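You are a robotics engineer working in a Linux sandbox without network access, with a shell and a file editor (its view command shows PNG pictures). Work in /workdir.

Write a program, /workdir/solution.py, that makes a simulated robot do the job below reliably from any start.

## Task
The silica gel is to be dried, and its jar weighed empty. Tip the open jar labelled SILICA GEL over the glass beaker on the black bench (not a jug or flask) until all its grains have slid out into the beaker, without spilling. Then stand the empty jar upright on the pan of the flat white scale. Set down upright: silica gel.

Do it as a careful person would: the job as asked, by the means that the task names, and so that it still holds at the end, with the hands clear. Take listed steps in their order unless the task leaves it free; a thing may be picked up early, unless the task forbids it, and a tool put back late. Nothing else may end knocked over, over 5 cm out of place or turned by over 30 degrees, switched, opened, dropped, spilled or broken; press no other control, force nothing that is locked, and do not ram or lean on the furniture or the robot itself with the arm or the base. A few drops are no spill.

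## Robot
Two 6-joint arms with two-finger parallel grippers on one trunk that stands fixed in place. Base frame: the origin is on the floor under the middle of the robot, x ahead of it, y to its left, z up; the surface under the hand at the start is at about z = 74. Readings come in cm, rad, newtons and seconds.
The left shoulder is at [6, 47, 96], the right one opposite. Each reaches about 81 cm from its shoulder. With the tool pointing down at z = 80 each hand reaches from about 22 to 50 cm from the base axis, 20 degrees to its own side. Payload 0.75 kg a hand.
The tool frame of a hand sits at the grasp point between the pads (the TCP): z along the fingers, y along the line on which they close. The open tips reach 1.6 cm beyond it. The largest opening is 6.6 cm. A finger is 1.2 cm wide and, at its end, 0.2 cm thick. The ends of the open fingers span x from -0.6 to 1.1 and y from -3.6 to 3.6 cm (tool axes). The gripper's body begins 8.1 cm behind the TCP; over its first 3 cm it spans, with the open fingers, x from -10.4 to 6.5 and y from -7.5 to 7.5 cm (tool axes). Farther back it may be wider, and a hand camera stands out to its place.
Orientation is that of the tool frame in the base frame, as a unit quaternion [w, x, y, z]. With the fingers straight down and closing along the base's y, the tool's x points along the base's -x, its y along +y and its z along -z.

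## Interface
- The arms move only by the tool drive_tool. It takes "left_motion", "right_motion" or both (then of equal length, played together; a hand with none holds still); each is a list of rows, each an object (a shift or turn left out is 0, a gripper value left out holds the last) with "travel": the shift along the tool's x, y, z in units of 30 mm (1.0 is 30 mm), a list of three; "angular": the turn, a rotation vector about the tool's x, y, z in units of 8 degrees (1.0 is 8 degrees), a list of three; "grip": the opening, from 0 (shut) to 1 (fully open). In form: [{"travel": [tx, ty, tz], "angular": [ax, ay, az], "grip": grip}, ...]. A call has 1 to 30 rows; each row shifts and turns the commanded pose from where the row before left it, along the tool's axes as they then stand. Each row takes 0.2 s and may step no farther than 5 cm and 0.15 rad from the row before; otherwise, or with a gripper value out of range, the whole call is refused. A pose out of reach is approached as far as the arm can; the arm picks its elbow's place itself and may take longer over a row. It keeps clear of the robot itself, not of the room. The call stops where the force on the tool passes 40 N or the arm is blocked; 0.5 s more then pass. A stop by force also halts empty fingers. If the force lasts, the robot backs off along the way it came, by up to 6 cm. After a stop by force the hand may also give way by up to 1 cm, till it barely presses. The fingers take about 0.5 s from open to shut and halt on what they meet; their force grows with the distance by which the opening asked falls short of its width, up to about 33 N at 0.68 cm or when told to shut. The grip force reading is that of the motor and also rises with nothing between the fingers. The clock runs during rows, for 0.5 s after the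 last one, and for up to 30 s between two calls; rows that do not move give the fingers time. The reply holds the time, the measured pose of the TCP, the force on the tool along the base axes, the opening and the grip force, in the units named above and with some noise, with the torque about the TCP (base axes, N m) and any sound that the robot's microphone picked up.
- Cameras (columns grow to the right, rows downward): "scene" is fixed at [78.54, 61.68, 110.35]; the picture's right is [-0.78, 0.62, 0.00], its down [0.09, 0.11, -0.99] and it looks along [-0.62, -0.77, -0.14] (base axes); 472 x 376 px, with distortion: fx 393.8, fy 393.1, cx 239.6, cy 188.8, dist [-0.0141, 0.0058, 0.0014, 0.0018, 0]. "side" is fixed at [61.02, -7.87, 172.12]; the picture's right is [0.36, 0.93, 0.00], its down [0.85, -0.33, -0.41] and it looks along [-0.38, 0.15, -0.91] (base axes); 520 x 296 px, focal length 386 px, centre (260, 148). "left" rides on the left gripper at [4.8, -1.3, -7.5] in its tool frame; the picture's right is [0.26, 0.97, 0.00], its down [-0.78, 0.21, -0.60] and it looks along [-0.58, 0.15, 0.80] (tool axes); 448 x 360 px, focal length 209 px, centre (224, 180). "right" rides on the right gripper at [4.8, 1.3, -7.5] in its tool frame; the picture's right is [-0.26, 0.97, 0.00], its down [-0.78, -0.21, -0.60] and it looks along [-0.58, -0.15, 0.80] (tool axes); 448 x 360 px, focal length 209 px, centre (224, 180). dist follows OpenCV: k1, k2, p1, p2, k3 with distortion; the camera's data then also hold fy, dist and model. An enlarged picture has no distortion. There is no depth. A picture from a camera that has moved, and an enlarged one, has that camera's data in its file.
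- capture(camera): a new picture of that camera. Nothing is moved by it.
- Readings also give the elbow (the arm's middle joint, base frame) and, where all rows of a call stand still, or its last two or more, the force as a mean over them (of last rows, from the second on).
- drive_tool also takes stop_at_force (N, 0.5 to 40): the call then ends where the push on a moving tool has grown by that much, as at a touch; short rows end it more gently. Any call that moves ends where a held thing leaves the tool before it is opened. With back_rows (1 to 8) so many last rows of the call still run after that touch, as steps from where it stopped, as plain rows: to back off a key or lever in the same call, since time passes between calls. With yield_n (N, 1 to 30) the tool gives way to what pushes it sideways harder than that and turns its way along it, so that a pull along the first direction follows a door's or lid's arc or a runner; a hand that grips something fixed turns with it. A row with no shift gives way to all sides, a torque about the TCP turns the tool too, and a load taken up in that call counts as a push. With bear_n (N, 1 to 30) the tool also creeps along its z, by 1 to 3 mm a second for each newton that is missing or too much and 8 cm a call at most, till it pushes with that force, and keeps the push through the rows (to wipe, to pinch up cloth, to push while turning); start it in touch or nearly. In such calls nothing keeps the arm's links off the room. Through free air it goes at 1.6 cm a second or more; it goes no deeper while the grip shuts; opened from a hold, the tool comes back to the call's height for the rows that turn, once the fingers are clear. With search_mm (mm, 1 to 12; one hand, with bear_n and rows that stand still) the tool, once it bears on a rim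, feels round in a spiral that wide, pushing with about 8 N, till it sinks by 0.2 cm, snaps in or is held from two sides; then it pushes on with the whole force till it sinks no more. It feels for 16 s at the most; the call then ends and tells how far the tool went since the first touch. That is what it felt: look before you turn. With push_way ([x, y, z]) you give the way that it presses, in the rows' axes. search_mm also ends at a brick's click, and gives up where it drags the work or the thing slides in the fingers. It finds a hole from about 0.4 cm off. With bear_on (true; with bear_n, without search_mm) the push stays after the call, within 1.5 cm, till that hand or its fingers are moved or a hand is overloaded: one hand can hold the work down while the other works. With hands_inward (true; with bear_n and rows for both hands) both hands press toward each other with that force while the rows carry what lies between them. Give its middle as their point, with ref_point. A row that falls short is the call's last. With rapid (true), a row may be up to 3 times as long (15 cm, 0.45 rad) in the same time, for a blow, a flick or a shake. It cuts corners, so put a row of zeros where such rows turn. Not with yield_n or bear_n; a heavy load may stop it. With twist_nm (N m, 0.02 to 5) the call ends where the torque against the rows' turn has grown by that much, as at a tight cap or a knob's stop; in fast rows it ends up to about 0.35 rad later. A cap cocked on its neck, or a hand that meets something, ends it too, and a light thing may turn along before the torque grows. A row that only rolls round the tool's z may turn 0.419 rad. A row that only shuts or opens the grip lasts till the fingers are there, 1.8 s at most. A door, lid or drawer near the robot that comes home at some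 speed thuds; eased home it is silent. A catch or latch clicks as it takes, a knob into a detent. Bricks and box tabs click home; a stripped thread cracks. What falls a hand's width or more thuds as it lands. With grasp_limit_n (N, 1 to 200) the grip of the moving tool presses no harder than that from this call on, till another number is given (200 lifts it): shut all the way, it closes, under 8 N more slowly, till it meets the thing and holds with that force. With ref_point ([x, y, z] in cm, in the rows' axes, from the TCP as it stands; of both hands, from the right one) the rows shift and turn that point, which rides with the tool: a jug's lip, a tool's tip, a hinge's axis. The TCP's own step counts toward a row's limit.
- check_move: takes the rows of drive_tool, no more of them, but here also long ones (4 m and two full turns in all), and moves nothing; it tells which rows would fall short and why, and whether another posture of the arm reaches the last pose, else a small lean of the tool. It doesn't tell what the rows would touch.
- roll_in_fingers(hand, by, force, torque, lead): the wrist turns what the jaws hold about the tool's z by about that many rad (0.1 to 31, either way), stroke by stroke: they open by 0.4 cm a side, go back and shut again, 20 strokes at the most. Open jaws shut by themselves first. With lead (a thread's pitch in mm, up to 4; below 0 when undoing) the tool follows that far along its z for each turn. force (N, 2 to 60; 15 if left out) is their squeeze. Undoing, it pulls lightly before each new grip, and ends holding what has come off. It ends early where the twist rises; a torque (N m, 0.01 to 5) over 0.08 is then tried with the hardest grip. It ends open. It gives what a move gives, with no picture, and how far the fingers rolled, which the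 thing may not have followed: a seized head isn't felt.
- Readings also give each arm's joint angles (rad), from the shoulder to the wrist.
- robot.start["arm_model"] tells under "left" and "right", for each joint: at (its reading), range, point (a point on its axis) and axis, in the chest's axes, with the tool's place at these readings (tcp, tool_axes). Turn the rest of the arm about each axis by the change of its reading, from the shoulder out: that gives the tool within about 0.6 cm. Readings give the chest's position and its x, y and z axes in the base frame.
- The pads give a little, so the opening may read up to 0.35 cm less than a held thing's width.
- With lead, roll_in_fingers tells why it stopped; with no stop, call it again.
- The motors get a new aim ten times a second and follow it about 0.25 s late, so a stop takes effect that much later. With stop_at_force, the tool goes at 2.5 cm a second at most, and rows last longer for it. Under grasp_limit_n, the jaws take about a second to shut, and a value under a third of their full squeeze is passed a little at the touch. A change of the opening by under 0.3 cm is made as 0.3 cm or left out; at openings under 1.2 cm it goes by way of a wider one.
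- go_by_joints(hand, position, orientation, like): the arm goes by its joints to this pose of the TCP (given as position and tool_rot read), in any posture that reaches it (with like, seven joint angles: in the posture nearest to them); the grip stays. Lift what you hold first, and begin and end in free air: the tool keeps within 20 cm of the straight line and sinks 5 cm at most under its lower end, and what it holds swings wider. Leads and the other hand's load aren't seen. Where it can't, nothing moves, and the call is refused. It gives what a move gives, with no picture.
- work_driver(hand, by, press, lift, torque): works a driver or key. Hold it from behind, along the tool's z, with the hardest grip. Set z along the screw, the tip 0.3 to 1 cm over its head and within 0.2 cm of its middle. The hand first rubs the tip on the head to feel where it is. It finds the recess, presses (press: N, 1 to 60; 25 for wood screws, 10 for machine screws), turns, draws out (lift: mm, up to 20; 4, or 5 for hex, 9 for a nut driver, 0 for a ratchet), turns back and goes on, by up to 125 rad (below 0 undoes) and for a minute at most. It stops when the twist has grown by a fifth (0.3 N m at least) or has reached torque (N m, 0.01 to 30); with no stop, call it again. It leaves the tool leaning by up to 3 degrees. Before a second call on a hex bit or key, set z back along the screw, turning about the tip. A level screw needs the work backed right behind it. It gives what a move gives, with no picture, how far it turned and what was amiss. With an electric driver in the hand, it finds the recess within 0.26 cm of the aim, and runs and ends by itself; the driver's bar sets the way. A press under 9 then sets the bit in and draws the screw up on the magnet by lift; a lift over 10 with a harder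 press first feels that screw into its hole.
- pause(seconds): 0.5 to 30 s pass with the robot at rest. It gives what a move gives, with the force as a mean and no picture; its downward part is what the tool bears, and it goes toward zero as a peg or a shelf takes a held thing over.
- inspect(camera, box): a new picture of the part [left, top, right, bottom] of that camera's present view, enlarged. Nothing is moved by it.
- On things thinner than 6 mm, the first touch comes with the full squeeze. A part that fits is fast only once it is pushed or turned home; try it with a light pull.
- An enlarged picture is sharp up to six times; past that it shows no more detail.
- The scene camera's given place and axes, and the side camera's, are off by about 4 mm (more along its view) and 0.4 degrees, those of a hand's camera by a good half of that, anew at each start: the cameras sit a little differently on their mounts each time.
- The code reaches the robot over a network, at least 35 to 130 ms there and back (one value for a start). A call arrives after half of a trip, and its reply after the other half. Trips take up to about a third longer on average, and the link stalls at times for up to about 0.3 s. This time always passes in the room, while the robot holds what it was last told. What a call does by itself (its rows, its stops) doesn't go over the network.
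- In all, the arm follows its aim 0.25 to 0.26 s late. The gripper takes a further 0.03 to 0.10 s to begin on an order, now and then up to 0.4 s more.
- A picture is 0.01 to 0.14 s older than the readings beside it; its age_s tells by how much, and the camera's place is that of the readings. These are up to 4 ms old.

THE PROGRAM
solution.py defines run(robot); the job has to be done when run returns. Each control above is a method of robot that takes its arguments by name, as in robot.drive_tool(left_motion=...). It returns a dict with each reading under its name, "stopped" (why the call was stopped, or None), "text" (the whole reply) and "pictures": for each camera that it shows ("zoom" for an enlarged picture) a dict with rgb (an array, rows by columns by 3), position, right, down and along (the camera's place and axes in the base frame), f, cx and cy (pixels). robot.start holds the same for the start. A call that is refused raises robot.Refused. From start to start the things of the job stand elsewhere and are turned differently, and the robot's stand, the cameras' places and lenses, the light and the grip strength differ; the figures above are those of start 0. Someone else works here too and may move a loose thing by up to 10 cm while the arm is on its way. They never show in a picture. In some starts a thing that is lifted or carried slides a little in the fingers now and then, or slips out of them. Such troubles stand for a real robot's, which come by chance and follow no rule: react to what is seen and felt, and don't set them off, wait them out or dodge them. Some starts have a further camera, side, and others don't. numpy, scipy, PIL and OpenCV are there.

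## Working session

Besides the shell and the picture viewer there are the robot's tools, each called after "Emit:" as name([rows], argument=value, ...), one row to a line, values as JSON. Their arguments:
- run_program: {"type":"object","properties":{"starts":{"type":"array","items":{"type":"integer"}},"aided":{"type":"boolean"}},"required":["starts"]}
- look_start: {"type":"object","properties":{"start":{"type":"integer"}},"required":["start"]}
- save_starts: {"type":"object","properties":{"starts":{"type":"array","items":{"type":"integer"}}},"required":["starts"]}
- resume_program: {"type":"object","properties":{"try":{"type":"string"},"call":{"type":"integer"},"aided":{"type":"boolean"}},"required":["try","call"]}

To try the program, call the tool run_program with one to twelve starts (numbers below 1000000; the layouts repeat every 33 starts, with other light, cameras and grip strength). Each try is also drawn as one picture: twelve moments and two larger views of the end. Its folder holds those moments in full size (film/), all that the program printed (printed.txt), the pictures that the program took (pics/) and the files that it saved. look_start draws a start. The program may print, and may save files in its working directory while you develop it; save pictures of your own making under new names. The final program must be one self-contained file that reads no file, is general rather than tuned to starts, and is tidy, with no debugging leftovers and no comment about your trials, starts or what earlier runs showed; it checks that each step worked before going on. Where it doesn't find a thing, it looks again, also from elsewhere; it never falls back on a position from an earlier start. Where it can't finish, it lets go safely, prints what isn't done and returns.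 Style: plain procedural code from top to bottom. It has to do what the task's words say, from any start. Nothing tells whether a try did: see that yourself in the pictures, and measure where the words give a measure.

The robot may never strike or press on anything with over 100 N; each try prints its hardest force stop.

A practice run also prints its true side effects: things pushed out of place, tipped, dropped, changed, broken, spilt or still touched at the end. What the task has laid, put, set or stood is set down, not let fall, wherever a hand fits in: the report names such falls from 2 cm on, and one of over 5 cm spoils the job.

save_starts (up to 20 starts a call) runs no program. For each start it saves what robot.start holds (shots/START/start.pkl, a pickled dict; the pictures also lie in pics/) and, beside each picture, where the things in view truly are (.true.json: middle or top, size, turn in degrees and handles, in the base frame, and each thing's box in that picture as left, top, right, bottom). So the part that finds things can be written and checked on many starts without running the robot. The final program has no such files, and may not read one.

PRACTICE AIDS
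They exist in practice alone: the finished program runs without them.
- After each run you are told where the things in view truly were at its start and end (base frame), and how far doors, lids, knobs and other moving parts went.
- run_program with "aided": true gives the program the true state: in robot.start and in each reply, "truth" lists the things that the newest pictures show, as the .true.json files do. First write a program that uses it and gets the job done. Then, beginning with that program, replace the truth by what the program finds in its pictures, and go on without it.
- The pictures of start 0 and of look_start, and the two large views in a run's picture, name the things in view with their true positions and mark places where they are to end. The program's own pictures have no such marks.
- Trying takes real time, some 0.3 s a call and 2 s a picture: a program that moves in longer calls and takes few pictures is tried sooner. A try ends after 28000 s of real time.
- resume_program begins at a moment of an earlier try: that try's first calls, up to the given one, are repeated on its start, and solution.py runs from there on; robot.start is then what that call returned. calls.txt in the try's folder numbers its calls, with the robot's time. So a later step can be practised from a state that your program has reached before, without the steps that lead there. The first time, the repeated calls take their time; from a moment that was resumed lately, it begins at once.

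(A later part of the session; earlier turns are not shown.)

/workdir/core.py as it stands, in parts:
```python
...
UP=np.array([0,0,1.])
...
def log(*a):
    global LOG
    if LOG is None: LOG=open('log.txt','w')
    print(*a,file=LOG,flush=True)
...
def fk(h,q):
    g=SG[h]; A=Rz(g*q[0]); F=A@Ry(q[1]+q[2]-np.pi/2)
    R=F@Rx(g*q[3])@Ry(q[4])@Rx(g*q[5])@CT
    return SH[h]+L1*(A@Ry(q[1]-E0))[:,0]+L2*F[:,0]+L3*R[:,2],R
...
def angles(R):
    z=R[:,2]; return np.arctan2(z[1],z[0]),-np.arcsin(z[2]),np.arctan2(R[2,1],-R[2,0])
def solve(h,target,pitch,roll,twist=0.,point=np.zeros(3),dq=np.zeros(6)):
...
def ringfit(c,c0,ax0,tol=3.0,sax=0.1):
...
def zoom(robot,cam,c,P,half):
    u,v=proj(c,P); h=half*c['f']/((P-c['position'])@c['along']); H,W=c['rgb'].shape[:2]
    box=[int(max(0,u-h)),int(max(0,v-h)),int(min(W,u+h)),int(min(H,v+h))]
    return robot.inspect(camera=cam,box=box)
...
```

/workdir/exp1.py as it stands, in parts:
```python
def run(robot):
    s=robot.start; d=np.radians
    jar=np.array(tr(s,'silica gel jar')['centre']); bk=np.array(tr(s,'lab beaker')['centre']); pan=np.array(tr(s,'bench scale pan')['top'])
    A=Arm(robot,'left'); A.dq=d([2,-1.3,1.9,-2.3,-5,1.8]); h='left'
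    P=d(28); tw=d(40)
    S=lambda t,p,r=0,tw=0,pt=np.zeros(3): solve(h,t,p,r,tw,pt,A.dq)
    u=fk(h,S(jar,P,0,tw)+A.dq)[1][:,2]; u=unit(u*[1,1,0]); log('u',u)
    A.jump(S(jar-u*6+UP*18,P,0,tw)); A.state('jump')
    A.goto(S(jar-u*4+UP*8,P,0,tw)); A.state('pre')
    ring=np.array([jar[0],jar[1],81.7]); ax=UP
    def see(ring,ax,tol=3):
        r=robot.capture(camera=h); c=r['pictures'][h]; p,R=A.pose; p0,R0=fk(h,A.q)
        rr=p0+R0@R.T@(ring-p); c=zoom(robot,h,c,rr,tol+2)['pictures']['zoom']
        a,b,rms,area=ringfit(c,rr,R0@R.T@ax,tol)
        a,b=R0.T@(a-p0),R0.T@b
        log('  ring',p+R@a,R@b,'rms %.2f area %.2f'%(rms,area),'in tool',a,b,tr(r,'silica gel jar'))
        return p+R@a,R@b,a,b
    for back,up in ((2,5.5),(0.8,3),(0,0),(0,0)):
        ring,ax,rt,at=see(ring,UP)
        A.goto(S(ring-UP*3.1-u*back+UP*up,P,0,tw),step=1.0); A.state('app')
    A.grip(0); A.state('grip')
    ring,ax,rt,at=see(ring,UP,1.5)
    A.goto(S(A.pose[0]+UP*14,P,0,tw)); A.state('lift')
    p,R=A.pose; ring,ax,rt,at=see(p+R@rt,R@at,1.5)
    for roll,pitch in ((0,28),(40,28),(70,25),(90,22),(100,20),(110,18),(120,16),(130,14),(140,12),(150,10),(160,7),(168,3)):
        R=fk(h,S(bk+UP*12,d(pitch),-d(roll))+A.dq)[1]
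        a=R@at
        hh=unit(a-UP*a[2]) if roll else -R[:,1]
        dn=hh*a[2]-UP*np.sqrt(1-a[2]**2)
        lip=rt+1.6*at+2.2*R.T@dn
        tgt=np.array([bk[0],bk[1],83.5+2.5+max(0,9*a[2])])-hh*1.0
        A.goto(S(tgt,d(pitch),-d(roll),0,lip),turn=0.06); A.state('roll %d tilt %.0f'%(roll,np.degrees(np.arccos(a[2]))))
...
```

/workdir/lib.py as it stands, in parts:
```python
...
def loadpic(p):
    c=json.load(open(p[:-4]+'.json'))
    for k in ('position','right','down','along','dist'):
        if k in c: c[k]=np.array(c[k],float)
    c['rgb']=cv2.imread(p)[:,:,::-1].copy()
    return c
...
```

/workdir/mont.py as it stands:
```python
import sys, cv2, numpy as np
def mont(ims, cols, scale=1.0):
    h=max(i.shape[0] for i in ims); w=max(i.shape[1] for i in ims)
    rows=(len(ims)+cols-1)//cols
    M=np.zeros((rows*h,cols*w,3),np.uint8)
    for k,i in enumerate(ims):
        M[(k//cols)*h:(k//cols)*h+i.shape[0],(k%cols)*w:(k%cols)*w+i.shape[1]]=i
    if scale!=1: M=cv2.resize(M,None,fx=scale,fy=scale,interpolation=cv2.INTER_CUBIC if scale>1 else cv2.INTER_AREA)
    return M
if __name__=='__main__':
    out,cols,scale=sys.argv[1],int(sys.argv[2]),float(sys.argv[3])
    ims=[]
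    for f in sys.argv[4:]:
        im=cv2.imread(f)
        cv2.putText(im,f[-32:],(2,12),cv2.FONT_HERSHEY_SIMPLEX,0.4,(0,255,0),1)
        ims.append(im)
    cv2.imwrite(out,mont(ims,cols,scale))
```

View /workdir/v/a.png

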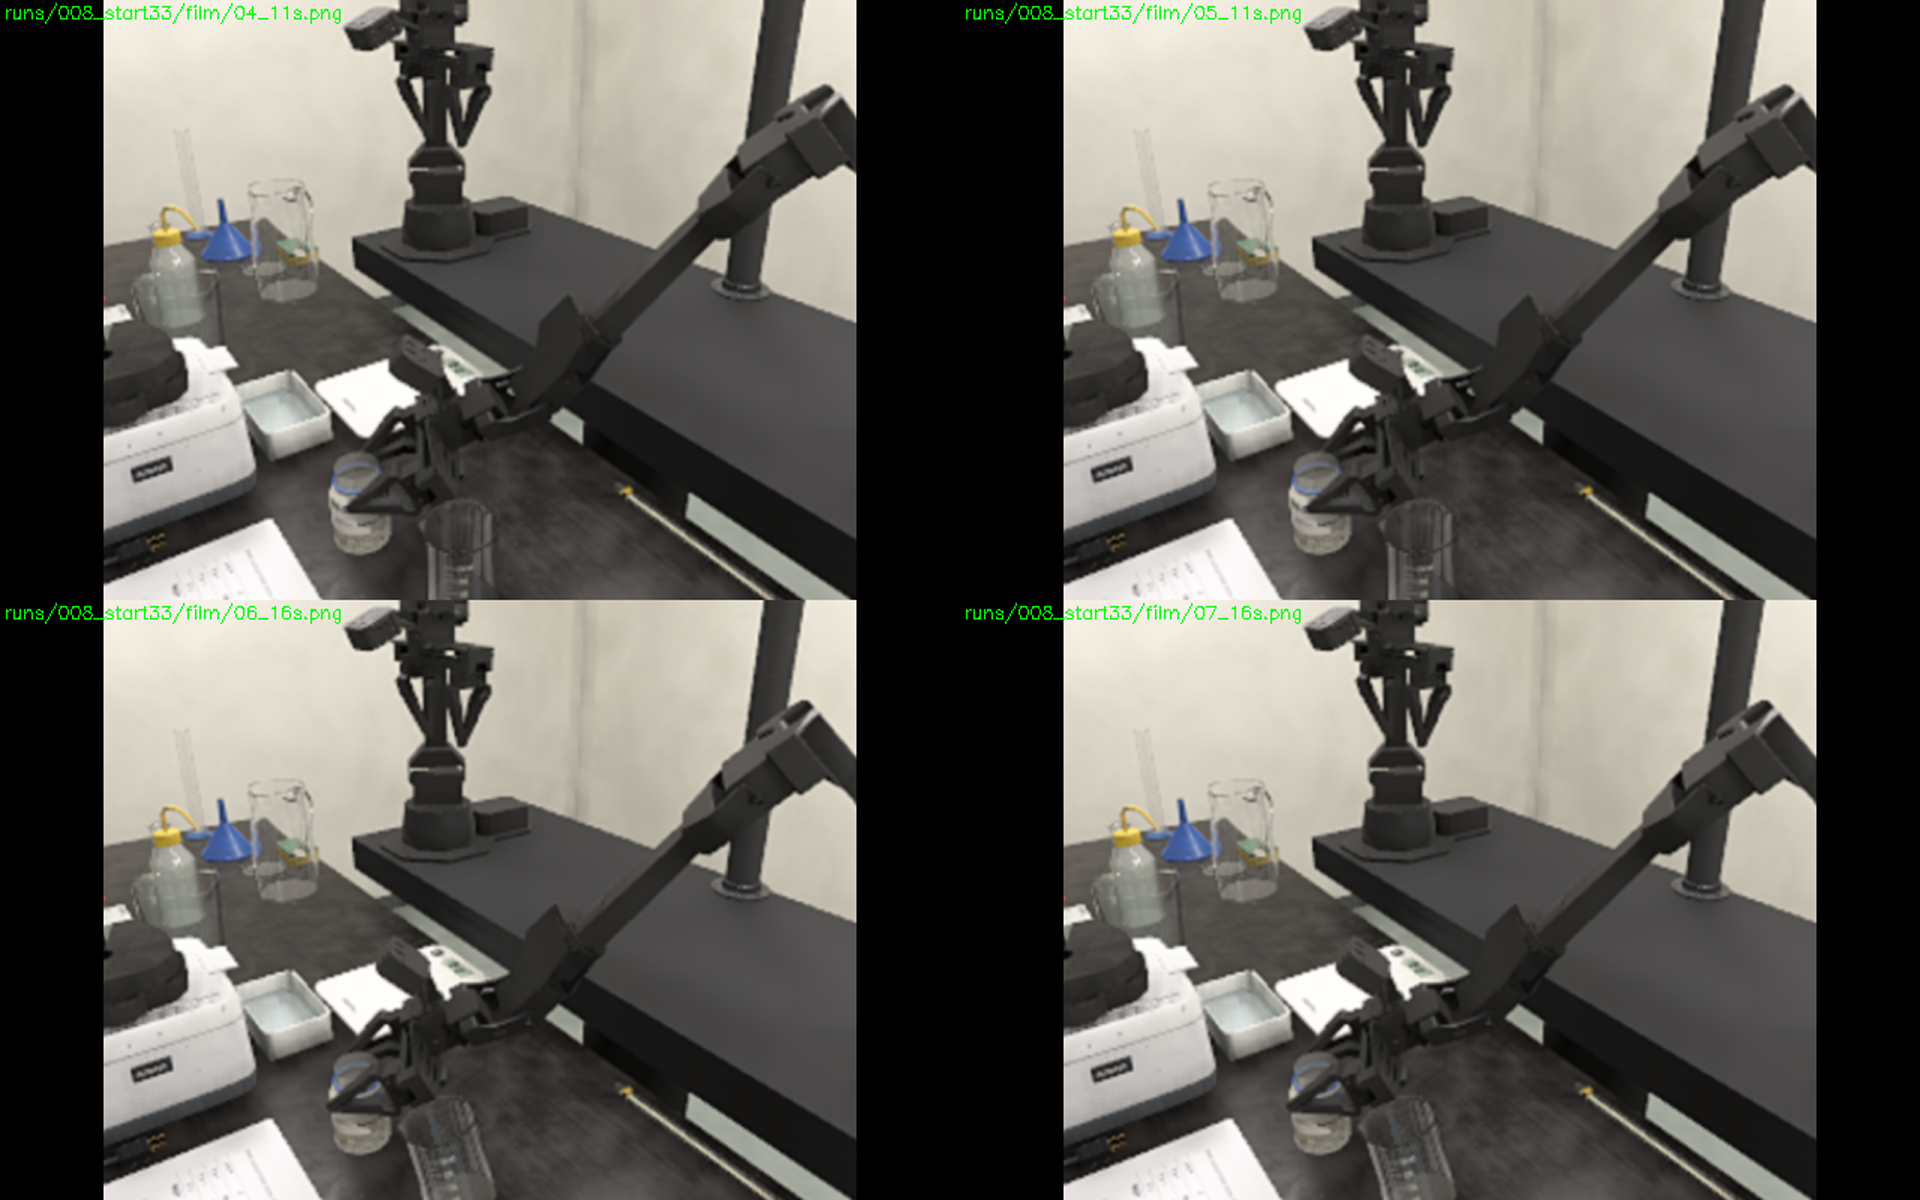

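```bash
cd /workdir && python3 - <<'E'
from core import *
d=np.radians; dq=d([2,-1.3,1.9,-2.3,-5,1.8]); jar=np.array([48.4,5,78.6])
for tw in (40,55,60,65,70):
    q=solve('left',jar,d(28),0,d(tw),dq=dq); p,R=fk('left',q+dq); print(tw,q,np.degrees(angles(R)),R.T@(np.array([44.8,18.5,83.5])-p))
s=open('exp1.py').read()
s=s.replace('tw=d(40)','tw=d(62)')
s=s.replace("""((2,5.5),(0.8,3),(0,0),(0,0)):
        ring,ax,rt,at=see(ring,UP)
""","""((2,5.5),(0.8,3),(0,0),(0,0)):
        r1,ax,rt,at=see(ring,UP)
        if back>0: ring=r1
""")
s=s.replace("""    ring,ax,rt,at=see(ring,UP,1.5)
""","""    see(ring,UP,1.5); p,R=A.pose; rt=R.T@(ring-p); rt[1]=0; at=R.T@UP
""").replace("ring,ax,rt,at=see(p+R@rt,R@at,1.5)","see(p+R@rt,R@at,1.5)")
s=s.replace("""        a,b,rms,area=ringfit(c,rr,R0@R.T@ax,tol)
""","""        f=ringfit(c,rr,R0@R.T@ax,tol)
        if f is None: log('no ring'); return ring,ax,0,0
        a,b,rms,area=f
""")
open('exp1.py','w').write(s)
E
cat core.py exp1.py > solution.py
```

```text
40 [ 0.85  0.82  1.7   0.7  -0.45 -0.44] [-29.87  28.     0.  ] [  0.3    9.91 -10.99]
55 [ 0.89  0.84  1.66  0.96 -0.5  -0.59] [-23.16  28.     0.  ] [-0.28 11.   -9.91]
60 [ 0.91  0.85  1.64  1.05 -0.52 -0.65] [-20.73  28.     0.  ] [-0.5  11.35 -9.49]
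65 [ 0.92  0.86  1.62  1.13 -0.55 -0.69] [-18.18  28.     0.  ] [-0.74 11.7  -9.04]
70 [ 0.94  0.87  1.59  1.22 -0.58 -0.74] [-15.48  28.     0.  ] [-1.01 12.05 -8.54]
```

Emit:
run_program(starts=[33], aided=true)

```text
start 33: the program ran to its end; ended at 109 s after 100 calls; force stops 0; side effects: none; picture: runs/009_start33/film.png
truly, at the start (base frame, cm): silica gel jar middle [48.4, 5.0, 78.6], turned 153.0 degrees; lab beaker middle [44.8, 18.5, 78.7], turned 144.0 degrees; bench scale pan top [32.3, -17.0, 75.8], turned -90.0 degrees; bench scale middle [30.5, -17.0, 74.9], turned -90.0 degrees; bench scale tare button middle [21.9, -22.5, 75.9], slid to -0.0 (shut 0.0, open 0.2); lab thermometer middle [21.0, 30.0, 74.5], turned -90.0 degrees; soapy water tray middle [47.8, -20.0, 76.1], turned -90.0 degrees
truly, at the end (base frame, cm): silica gel jar middle [32.7, -17.1, 80.4], turned 100.0 degrees; lab beaker middle [44.8, 18.5, 78.7], turned 144.0 degrees; bench scale pan top [32.3, -17.0, 75.8], turned -90.0 degrees; bench scale middle [30.5, -17.0, 74.9], turned -90.0 degrees; bench scale tare button middle [21.9, -22.5, 75.9], slid to -0.0 (shut 0.0, open 0.2); soapy water tray middle [47.8, -20.0, 76.1], turned -90.0 degrees; foam pad middle [66.2, -18.4, 88.2]; slit foam collar middle [66.5, -18.6, 90.7]; ultrasonic cleaner lid middle [66.2, -19.6, 86.7], turned to -0.0 degrees (shut 0.0, open 100.0); ultrasonic cleaner start key middle [65.4, -9.3, 81.5], slid to -0.0 (shut 0.0, open 0.2); measuring jug middle [54.0, -45.0, 81.2], turned -70.0 degrees; ultrasonic cleaner middle [67.1, -19.4, 80.2], turned -91.0 degrees; spare lead plug middle [68.4, -5.8, 74.8], turned -90.0 degrees
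truly, parts that move: bench scale tare button slides from 0 (shut) to 2 (open) mm: -0 at the start, -0 to -0 on the way, -0 at the end; ultrasonic cleaner start key slides from 0 (shut) to 2 (open) mm: -0 at the start, -0 to -0 on the way, -0 at the end; ultrasonic cleaner lid turns from 0 (shut) to 100 (open) degrees: -0 at the start, -0 to -0 on the way, -0 at the end; spare valve knob turns from 0 (shut) to 180 (open) degrees: -0 at the start, -0 to -0 on the way, -0 at the end; front organiser lid turns from 0 (shut) to 100 (open) degrees: -0 at the start, -0 to -0 on the way, -0 at the end; second organiser lid turns from 0 (shut) to 100 (open) degrees: -0 at the start, -0 to -0 on the way, -0 at the end; third organiser lid turns from 0 (shut) to 100 (open) degrees: -0 at the start, -0 to -0 on the way, -0 at the end
```

```bash
cd /workdir && sed -e "s/{'name': 'silica gel jar', //; s/'size': [^]]*], //g; s/{'name': 'lab beaker.*//; s/'foot_top_z'/z/" runs/009_start33/log.txt | grep -v '^\[\]' | cut -c1-210
```

```text
u [ 0.94 -0.34 -0.  ]
jump t 3.1 p [42.72  7.04 96.58] err [-0.03  0.02 -0.02] q [ 0.87  0.26  1.94  1.05 -0.18 -0.92] F [3.1, 1.0, 2.4] gap 6.59 0.1 []
pre t 5.1 p [44.5   6.3  86.59] err [-0.14 -0.05 -0.01] q [ 0.94  0.56  1.86  1.08 -0.47 -0.72] F [-6.5, 9.0, 5.7] gap 6.59 0.1 []
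  ring [49.21  5.11 82.05] [ 0.04 -0.01  1.  ] rms 0.96 area 1.45 in tool [1.77 0.92 6.34] [-0.9  -0.   -0.43] 'centre': [48.4, 5.0, 78.6], 'yaw': 153.0, 'tilt': 0, z: [74.0, 83.3]}
app t 7.1 p [47.4   5.72 84.41] err [ 0.08 -0.06 -0.04] q [ 0.9   0.67  1.75  1.08 -0.46 -0.75] F [-9.1, 8.5, 6.0] gap 6.59 0.0 []
  ring [49.31  5.01 82.12] [ 0.03 -0.02  1.  ] rms 0.98 area 1.22 in tool [1.07 0.08 2.87] [-0.9   0.01 -0.44] 'centre': [48.4, 5.0, 78.6], 'yaw': 153.0, 'tilt': 0, z: [74.0, 83.3]}
app t 8.9 p [48.54  5.26 81.97] err [-0.02 -0.02 -0.05] q [ 0.9   0.75  1.68  1.07 -0.47 -0.71] F [-6.9, 8.0, 6.7] gap 6.59 0.0 []
  ring [50.99  4.23 82.63] [-0.07 -0.    1.  ] rms 0.96 area 0.97 in tool [-1.84 -0.04  2.03] [-0.85 -0.03 -0.53] 'centre': [48.4, 5.0, 78.6], 'yaw': 153.0, 'tilt': 0, z: [74.0, 83.3]}
app t 10.8 p [49.35  5.13 79.02] err [ 0.04  0.12 -0.  ] q [ 0.9   0.85  1.61  1.07 -0.52 -0.68] F [-7.4, 7.8, 8.2] gap 6.59 0.0 []
  ring [49.46  4.77 82.68] [-0.12  0.01  0.99] rms 0.86 area 1.85 in tool [-3.35 -0.27 -1.51] [-0.82 -0.03 -0.56] 'centre': [48.4, 5.0, 78.6], 'yaw': 153.0, 'tilt': 0, z: [74.0, 83.3]}
app t 13.4 p [49.27  5.16 78.77] err [-0.03  0.15 -0.25] q [ 0.9   0.85  1.61  1.07 -0.51 -0.68] F [7.3, -9.3, -9.1] gap 6.59 0.0 []
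grip t 14.9 p [49.12  5.09 78.78] err [-0.19  0.08 -0.24] q [ 0.9   0.85  1.61  1.08 -0.51 -0.69] F [7.3, -6.1, -1.9] gap 5.69 24.5 []
  ring [49.41  5.07 82.6 ] [-0.09  0.01  1.  ] rms 0.83 area 1.78 in tool [-3.5   0.1  -1.56] [-0.84 -0.02 -0.55] 'centre': [48.4, 5.2, 78.7], 'yaw': 153.0, 'tilt': 0, z: [74.0, 83.4]}
lift t 18.9 p [49.15  5.04 92.75] err [ 0.03 -0.04 -0.03] q [ 0.81  0.49  1.71  1.1  -0.18 -0.96] F [8.7, -10.1, -9.1] gap 5.69 24.6 []
  ring [49.15  5.06 96.3 ] [-0.08  0.01  1.  ] rms 0.79 area 2.19 in tool [-3.13  0.04 -1.68] [-0.85 -0.03 -0.53] 'centre': [48.5, 5.1, 93.0], 'yaw': 139.0, 'tilt': 1, z: [88.3, 97.6]}
roll 0 tilt 0 t 23.7 p [46.51 21.56 89.9 ] err [ 0.06  0.33 -0.17] q [ 0.52  0.26  2.25 -0.01 -0.36  0.01] F [-0.4, -1.9, 4.3] gap 5.69 24.5 []
    'centre': [45.9, 22.0, 90.0], 'yaw': 141.0, 'tilt': 1, z: [85.3, 94.7]} pred [46.67 21.44 90.19] 0.9259017770547955 
  ring [46.64 21.53 93.49] [-0.09  0.03  1.  ] rms 0.84 area 1.98 in tool [-3.21  0.01 -1.62] [-0.83 -0.03 -0.56] 'centre': [45.9, 22.0, 90.0], 'yaw': 141.0, 'tilt': 1, z: [85.3, 94.7]}
roll 40 tilt 35 t 29.9 p [41.52 13.74 90.95] err [-0.09 -0.08  0.36] q [ 0.71  0.25  2.22  0.01 -0.34  0.69] F [10.4, -5.4, -8.8] gap 5.69 24.1 []
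    'centre': [41.0, 14.0, 91.1], 'yaw': 149.0, 'tilt': 35, z: [85.5, 96.7]} pred [41.79 13.79 91.18] 35.68780269626559 
roll 70 tilt 62 t 34.9 p [41.99 12.53 89.83] err [-0.12 -0.16 -0.05] q [ 0.72  0.32  2.2  -0.01 -0.44  1.23] F [-8.1, 6.1, 4.6] gap 5.69 24.9 []
    'centre': [41.7, 12.9, 89.9], 'yaw': 160.0, 'tilt': 62, z: [84.8, 95.1]} pred [42.28 12.7  89.93] 62.56241656482991 
roll 90 tilt 80 t 39.5 p [42.8  12.54 88.8 ] err [-0.06 -0.02 -0.13] q [ 0.71  0.39  2.2  -0.01 -0.55  1.56] F [8.0, -8.1, -8.9] gap 5.69 24.8 []
    'centre': [42.4, 13.0, 88.7], 'yaw': 165.0, 'tilt': 79, z: [84.4, 93.1]} pred [43.08 12.76 88.79] 79.80402559148499 
  ring [44.3  16.16 89.41] [0.24 0.94 0.24] rms 0.82 area 2.28 in tool [-3.65 -0.01 -1.57] [-0.84 -0.04 -0.54] 'centre': [42.4, 13.0, 88.7], 'yaw': 165.0, 'tilt': 79, z: [84.4, 93.1]}
roll 100 tilt 89 t 44.2 p [43.19 12.69 87.98] err [-0.12 -0.03 -0.34] q [ 0.7   0.43  2.2  -0.01 -0.62  1.75] F [0.0, -0.3, -8.6] gap 5.69 24.6 []
    'centre': [42.7, 13.1, 87.9], 'yaw': 167.0, 'tilt': 89, z: [84.2, 91.6]} pred [43.45 12.93 87.91] 89.59205287420423 
roll 110 tilt 98 t 48.1 p [43.61 13.09 88.59] err [-0.17  0.06 -0.37] q [ 0.69  0.43  2.2   0.   -0.66  1.91] F [-0.9, -1.0, -8.6] gap 5.69 24.5 []
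    'centre': [43.2, 13.6, 88.5], 'yaw': 168.0, 'tilt': 98, z: [84.2, 92.9]} pred [43.84 13.33 88.48] 98.21045346835605 
roll 120 tilt 107 t 51.9 p [44.29 13.46 89.42] err [ 0.03 -0.03 -0.23] q [ 0.67  0.42  2.2   0.   -0.7   2.08] F [6.2, -2.6, -8.7] gap 5.69 24.2 []
    'centre': [43.8, 13.9, 89.2], 'yaw': 169.0, 'tilt': 107, z: [84.1, 94.3]} pred [44.49 13.69 89.25] 107.17616518503296 
roll 130 tilt 116 t 55.9 p [44.62 14.07 89.95] err [-0.08 -0.   -0.28] q [ 0.66  0.42  2.21  0.01 -0.74  2.25] F [8.3, -6.8, -8.5] gap 5.69 24.6 []
    'centre': [44.1, 14.6, 89.8], 'yaw': 168.0, 'tilt': 116, z: [84.1, 95.4]} pred [44.8  14.29 89.73] 115.7161501586354 
  ring [44.87 17.49 88.28] [-0.06  0.92 -0.38] rms 0.84 area 2.19 in tool [-3.47 -0.12 -1.59] [-0.84 -0.01 -0.54] 'centre': [44.1, 14.6, 89.8], 'yaw': 168.0, 'tilt': 116, z: [84.1, 95.4]}
roll 140 tilt 124 t 59.7 p [45.09 14.66 90.82] err [-0.02 -0.08  0.12] q [ 0.64  0.42  2.22  0.   -0.79  2.43] F [7.2, -6.2, -6.0] gap 5.72 24.6 []
    'centre': [44.5, 15.2, 90.6], 'yaw': 166.0, 'tilt': 125, z: [84.5, 96.6]} pred [45.24 14.85 90.56] 124.66402993099838 
roll 150 tilt 132 t 63.5 p [45.49 15.55 91.26] err [0.03 0.07 0.2 ] q [ 0.62  0.42  2.24  0.   -0.84  2.61] F [2.1, -3.5, 3.6] gap 5.69 24.5 []
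    'centre': [44.9, 16.1, 90.8], 'yaw': 164.0, 'tilt': 132, z: [84.6, 97.1]} pred [45.6  15.7  90.95] 132.3846055301255 
roll 160 tilt 140 t 67.6 p [45.6  16.24 91.46] err [-0.06 -0.05  0.15] q [ 0.61  0.44  2.25  0.   -0.93  2.79] F [-3.9, 4.7, 4.9] gap 5.69 25.0 []
    'centre': [45.0, 16.7, 91.0], 'yaw': 160.0, 'tilt': 141, z: [84.7, 97.3]} pred [45.68 16.34 91.13] 140.4052148365189 
roll 168 tilt 147 t 71.5 p [45.68 17.22 91.33] err [ 0.02  0.2  -0.11] q [ 0.59  0.48  2.27  0.   -1.05  2.92] F [3.1, -2.5, 4.9] gap 5.69 24.8 []
    'centre': [45.0, 17.6, 90.9], 'yaw': 157.0, 'tilt': 147, z: [84.8, 97.0]} pred [45.75 17.27 90.98] 146.76578308955294 
  ring [44.87 18.86 87.81] [-0.34  0.54 -0.77] rms 0.82 area 2.25 in tool [-3.69 -0.03 -1.46] [-0.83 -0.04 -0.56] 'centre': [45.0, 17.6, 90.9], 'yaw': 157.0, 'tilt': 147, z: [84.8, 97.0]}
back t 84.9 p [45.34 16.84 99.38] err [-0.34 -0.38  0.06] q [ 0.61  0.06  2.1  -0.25 -0.03  0.26] F [4.4, -0.7, -7.2] gap 5.69 24.3 []
high t 91.0 p [ 32.04 -16.57  91.31] err [-0.21  0.22 -0.85] q [ 1.15  0.75  1.28 -0.04  0.12  0.07] F [-2.4, 10.8, 2.4] gap 5.69 24.7 []
over t 94.0 p [ 32.4  -16.62  81.93] err [ 0.15  0.16 -0.23] q [ 1.14  0.94  1.27  0.01 -0.07 -0.01] F [4.5, -7.6, -4.5] gap 5.69 23.9 []
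    'centre': [31.3, -16.4, 80.7], 'yaw': 97.0, 'tilt': 6, z: [75.7, 85.7]} pred [ 32.46 -16.82  82.22]
down t 95.7 p [ 32.21 -16.88  81.88] err [-0.03 -0.1   0.22] q [ 1.14  0.94  1.27 -0.07 -0.08  0.08] F [-5.7, 16.3, 6.9] gap 5.69 24.3 []
'centre': [31.5, -16.5, 80.7], 'yaw': 98.0, 'tilt': 7, z: [75.7, 85.7]}
down t 97.0 p [ 32.45 -17.1   81.91] err [ 0.2  -0.31  0.75] q [ 1.14  0.95  1.25  0.01 -0.09 -0.01] F [-6.8, 14.4, 8.7] gap 5.69 24.8 []
'centre': [32.1, -16.6, 80.7], 'yaw': 99.0, 'tilt': 7, z: [75.6, 85.8]}
down t 98.4 p [ 32.46 -17.06  81.89] err [ 0.21 -0.28  1.24] q [ 1.14  0.95  1.26 -0.02 -0.12  0.02] F [2.3, -5.1, 8.2] gap 5.69 24.6 []
'centre': [32.3, -16.5, 80.7], 'yaw': 100.0, 'tilt': 8, z: [75.6, 85.8]}
down t 99.4 p [ 32.41 -17.34  81.88] err [ 0.16 -0.56  1.72] q [ 1.14  0.96  1.25 -0.02 -0.12  0.01] F [-5.7, 11.6, 10.9] gap 5.69 24.4 []
'centre': [32.4, -16.7, 80.6], 'yaw': 100.0, 'tilt': 5, z: [75.6, 85.6]}
down t 100.9 p [ 32.36 -17.38  81.66] err [ 0.11 -0.6   2.01] q [ 1.15  0.97  1.25  0.   -0.13  0.  ] F [0.1, 2.5, 10.1] gap 5.69 24.0 []
'centre': [32.4, -16.7, 80.4], 'yaw': 101.0, 'tilt': 0, z: [75.8, 85.1]}
down t 102.1 p [ 32.57 -17.31  81.58] err [ 0.32 -0.53  2.42] q [ 1.14  0.97  1.25  0.02 -0.13 -0.02] F [-2.0, 5.8, 16.3] gap 5.69 24.3 []
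'centre': [32.4, -16.7, 80.4], 'yaw': 101.0, 'tilt': 0, z: [75.8, 85.1]}
down t 103.4 p [ 32.61 -17.61  81.63] err [ 0.36 -0.82  2.97] q [ 1.14  0.98  1.24  0.01 -0.14  0.  ] F [-4.2, 13.6, 17.2] gap 5.69 24.3 []
'centre': [32.5, -17.0, 80.4], 'yaw': 100.0, 'tilt': 0, z: [75.8, 85.1]}
down t 104.9 p [ 32.56 -17.75  81.57] err [ 0.32 -0.97  3.41] q [ 1.14  0.99  1.23 -0.01 -0.15  0.02] F [-0.8, 5.6, 17.9] gap 5.69 24.9 []
'centre': [32.5, -17.2, 80.4], 'yaw': 100.0, 'tilt': 0, z: [75.8, 85.1]}
open t 105.9 p [ 32.12 -16.78  78.19] err [-0.13  0.    0.03] q [ 1.15  1.03  1.25  0.01 -0.14  0.  ] F [2.1, -0.8, 5.8] gap 6.59 0.1 []
away t 109.0 p [ 32.34 -16.44  92.22] err [ 0.09  0.34 -1.94] q [1.14 0.73 1.26 0.01 0.17 0.01] F [4.3, -6.4, -6.8] gap 6.59 0.1 []
```

View /workdir/runs/009_start33/film.png

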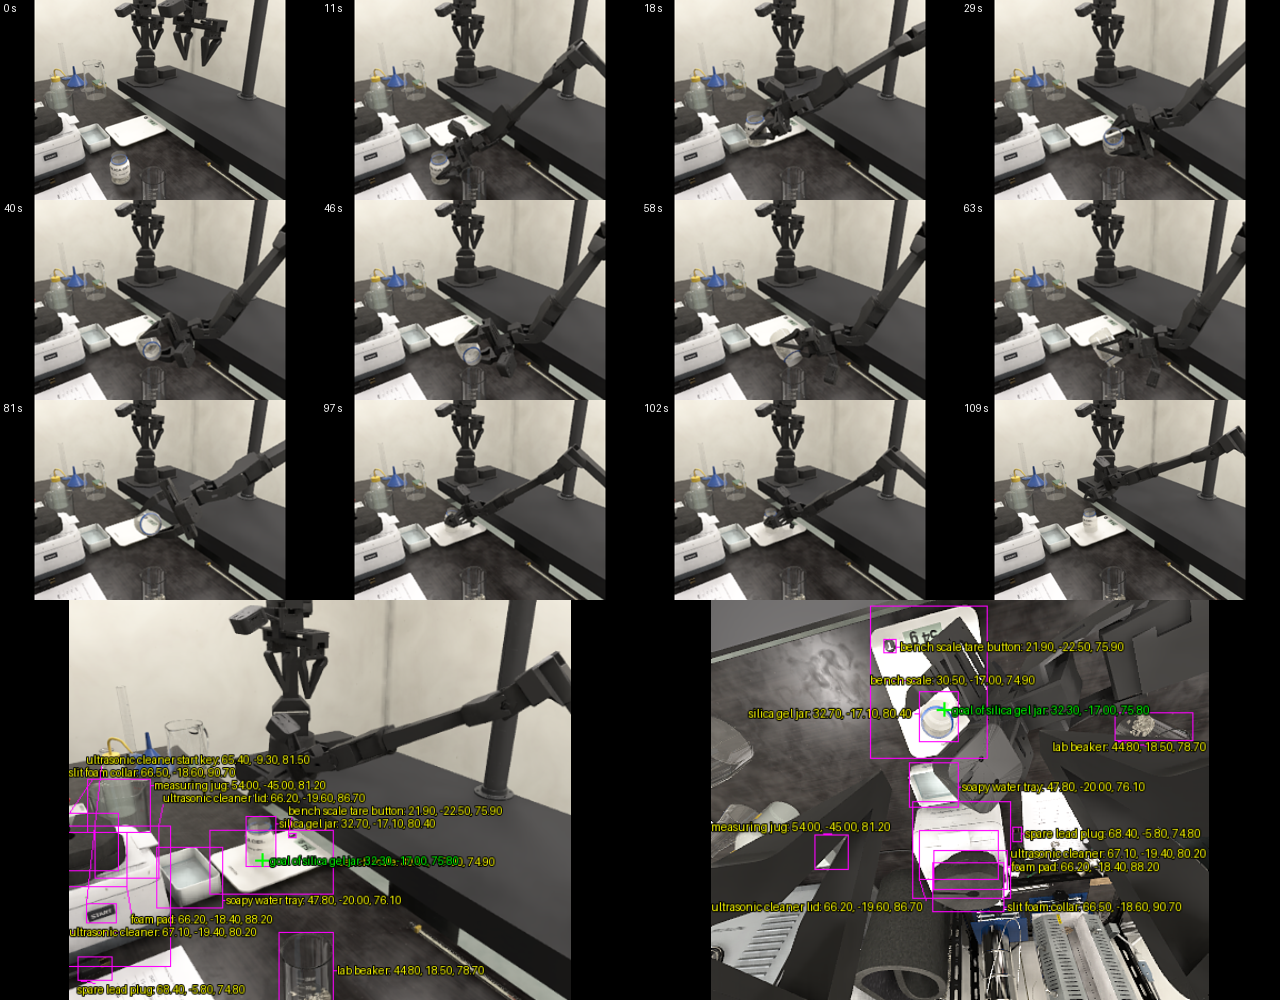

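```bash
cd /workdir && python3 - <<'E'
import glob,json,lib,cv2,numpy as np
from mont import mont
fs=sorted(glob.glob('runs/009_start33/pics/*zoom.png')); A=[];B=[]
for f in fs:
    c=lib.loadpic(f); im=c['rgb'][:,:,::-1].copy(); cv2.putText(im,f[-12:],(2,12),0,0.5,(0,255,0),1)
    (A if abs(c['position'][0]-78.5)<3 else B).append(im)
print(len(A),len(B))
cv2.imwrite('v/a.png',mont(A[2:14],4,0.9)); cv2.imwrite('v/b.png',mont(B[2:],4,0.8))
E
```

```text
0 29Traceback (most recent call last):
  File "<stdin>", line 8, in <module>
  File "/workdir/mont.py", line 3, in mont
    h=max(i.shape[0] for i in ims); w=max(i.shape[1] for i in ims)
ValueError: max() iterable argument is empty
```

View /workdir/v/a.png

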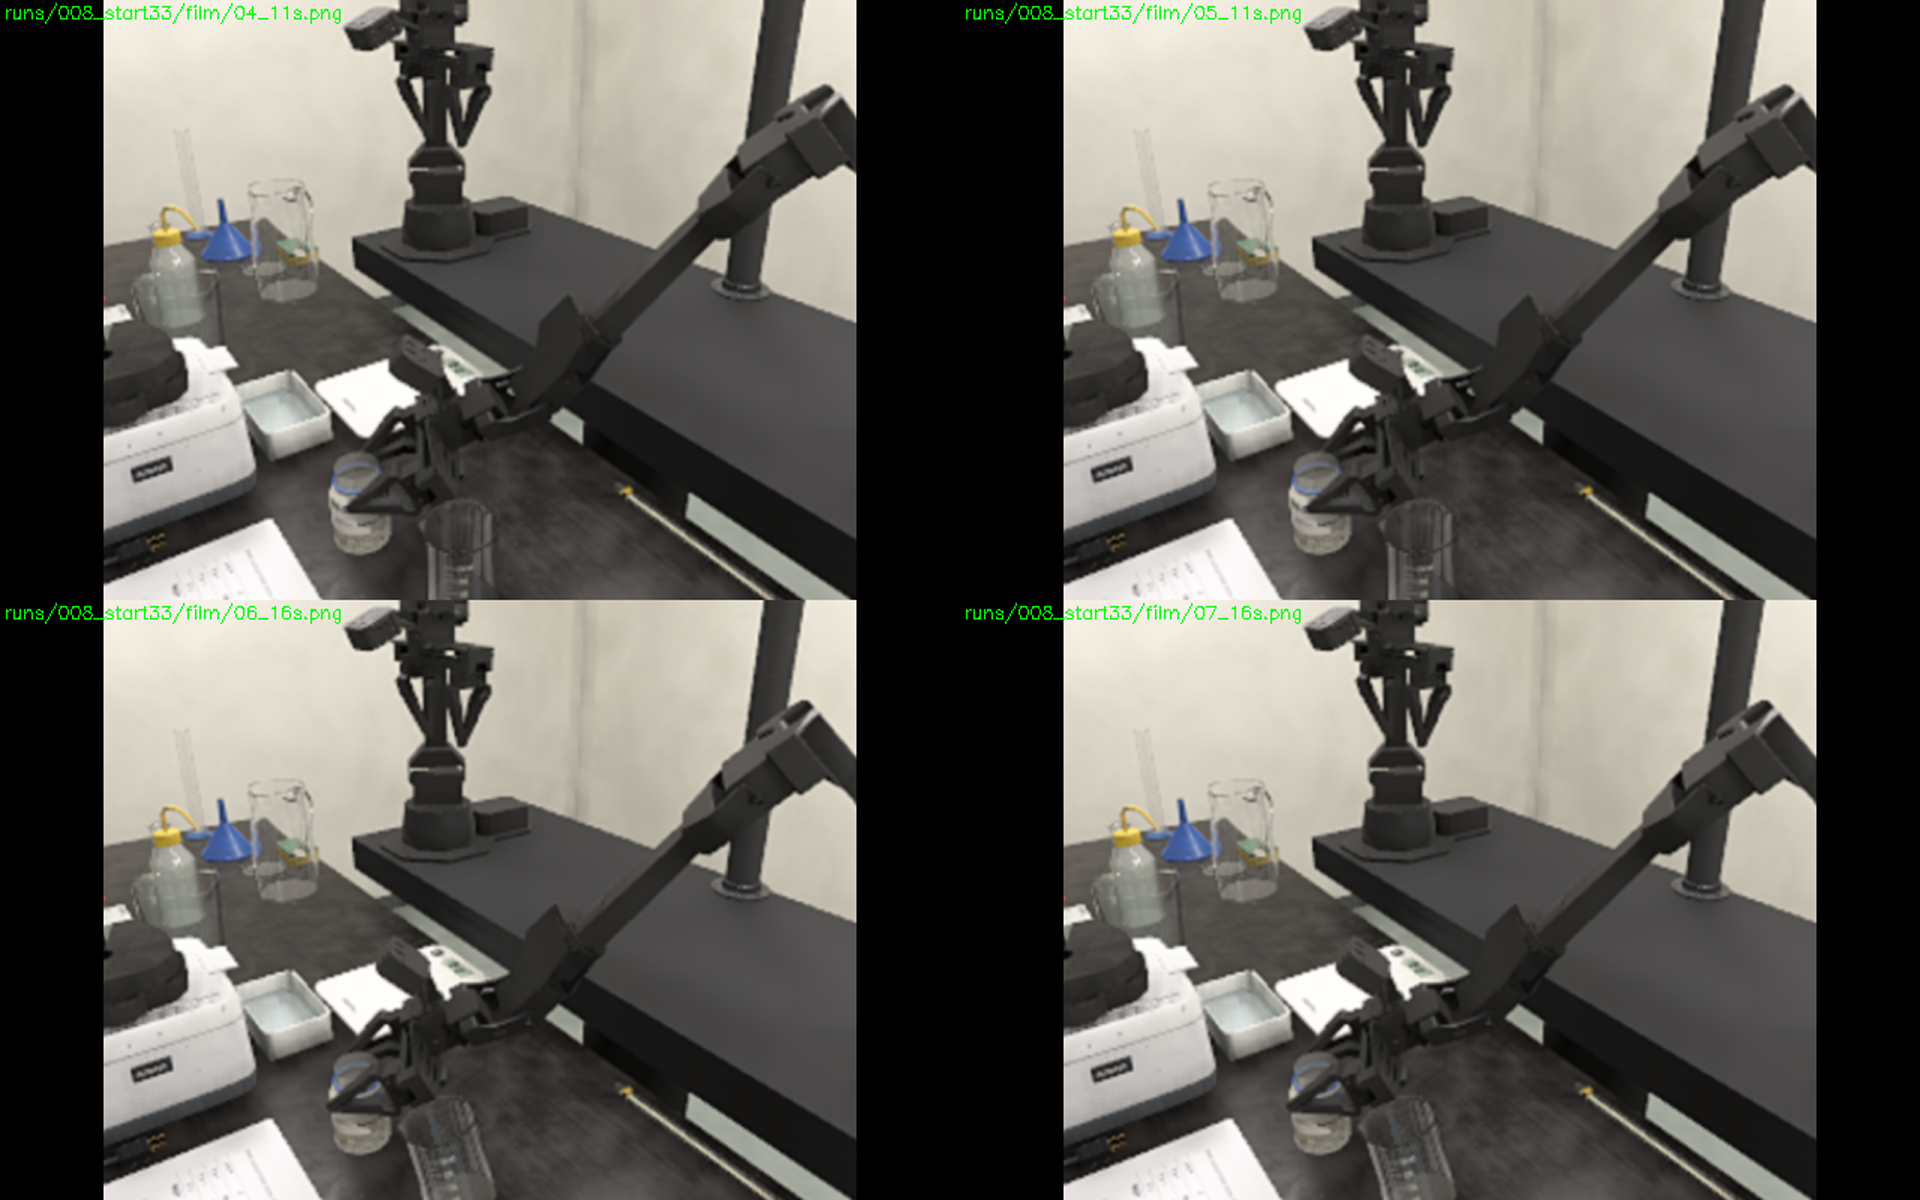

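View /workdir/v/b.png

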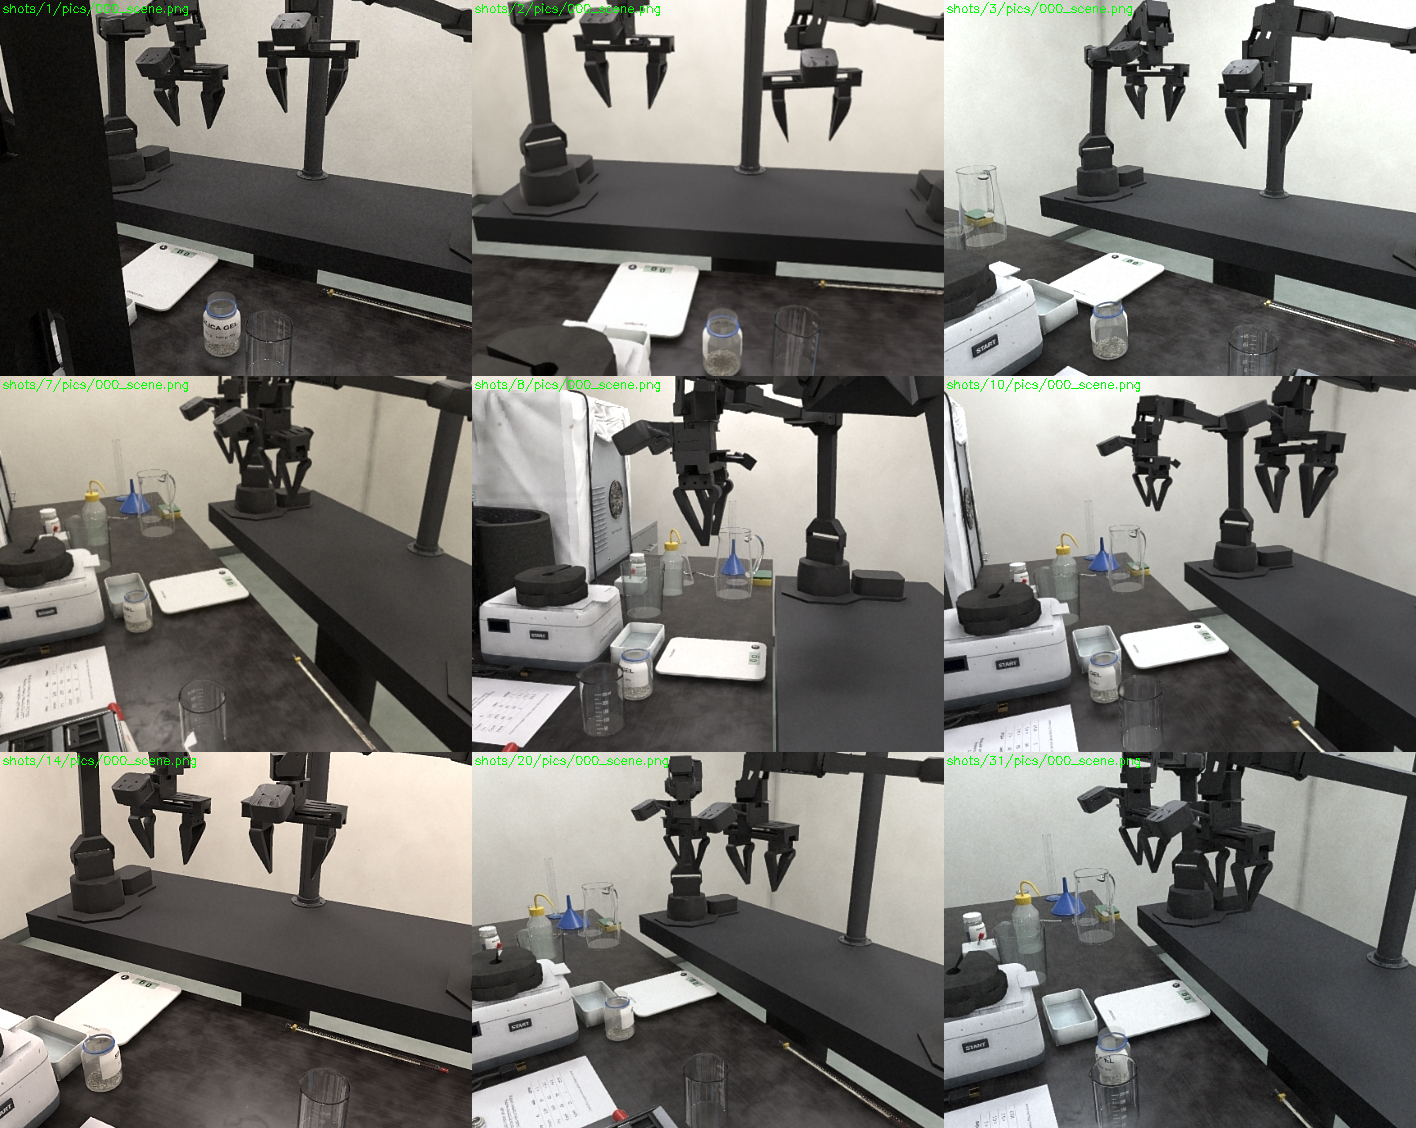

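```bash
cd /workdir && python3 - <<'E'
import glob,json,lib,cv2,numpy as np
from mont import mont
fs=sorted(glob.glob('runs/009_start33/pics/*zoom.png')); A=[];B=[]
sp=lib.loadpic('runs/009_start33/pics/000_scene.png')['position']
for f in fs:
    c=lib.loadpic(f); im=c['rgb'][:,:,::-1].copy(); cv2.putText(im,f[-12:],(2,12),0,0.5,(0,255,0),1)
    (A if np.linalg.norm(c['position']-sp)<1 else B).append(im)
print(len(A),len(B))
cv2.imwrite('v/a.png',mont(A[3:15],4,0.75)); cv2.imwrite('v/b.png',mont(B[2:],4,0.7))
E
```

```text
15 14
```

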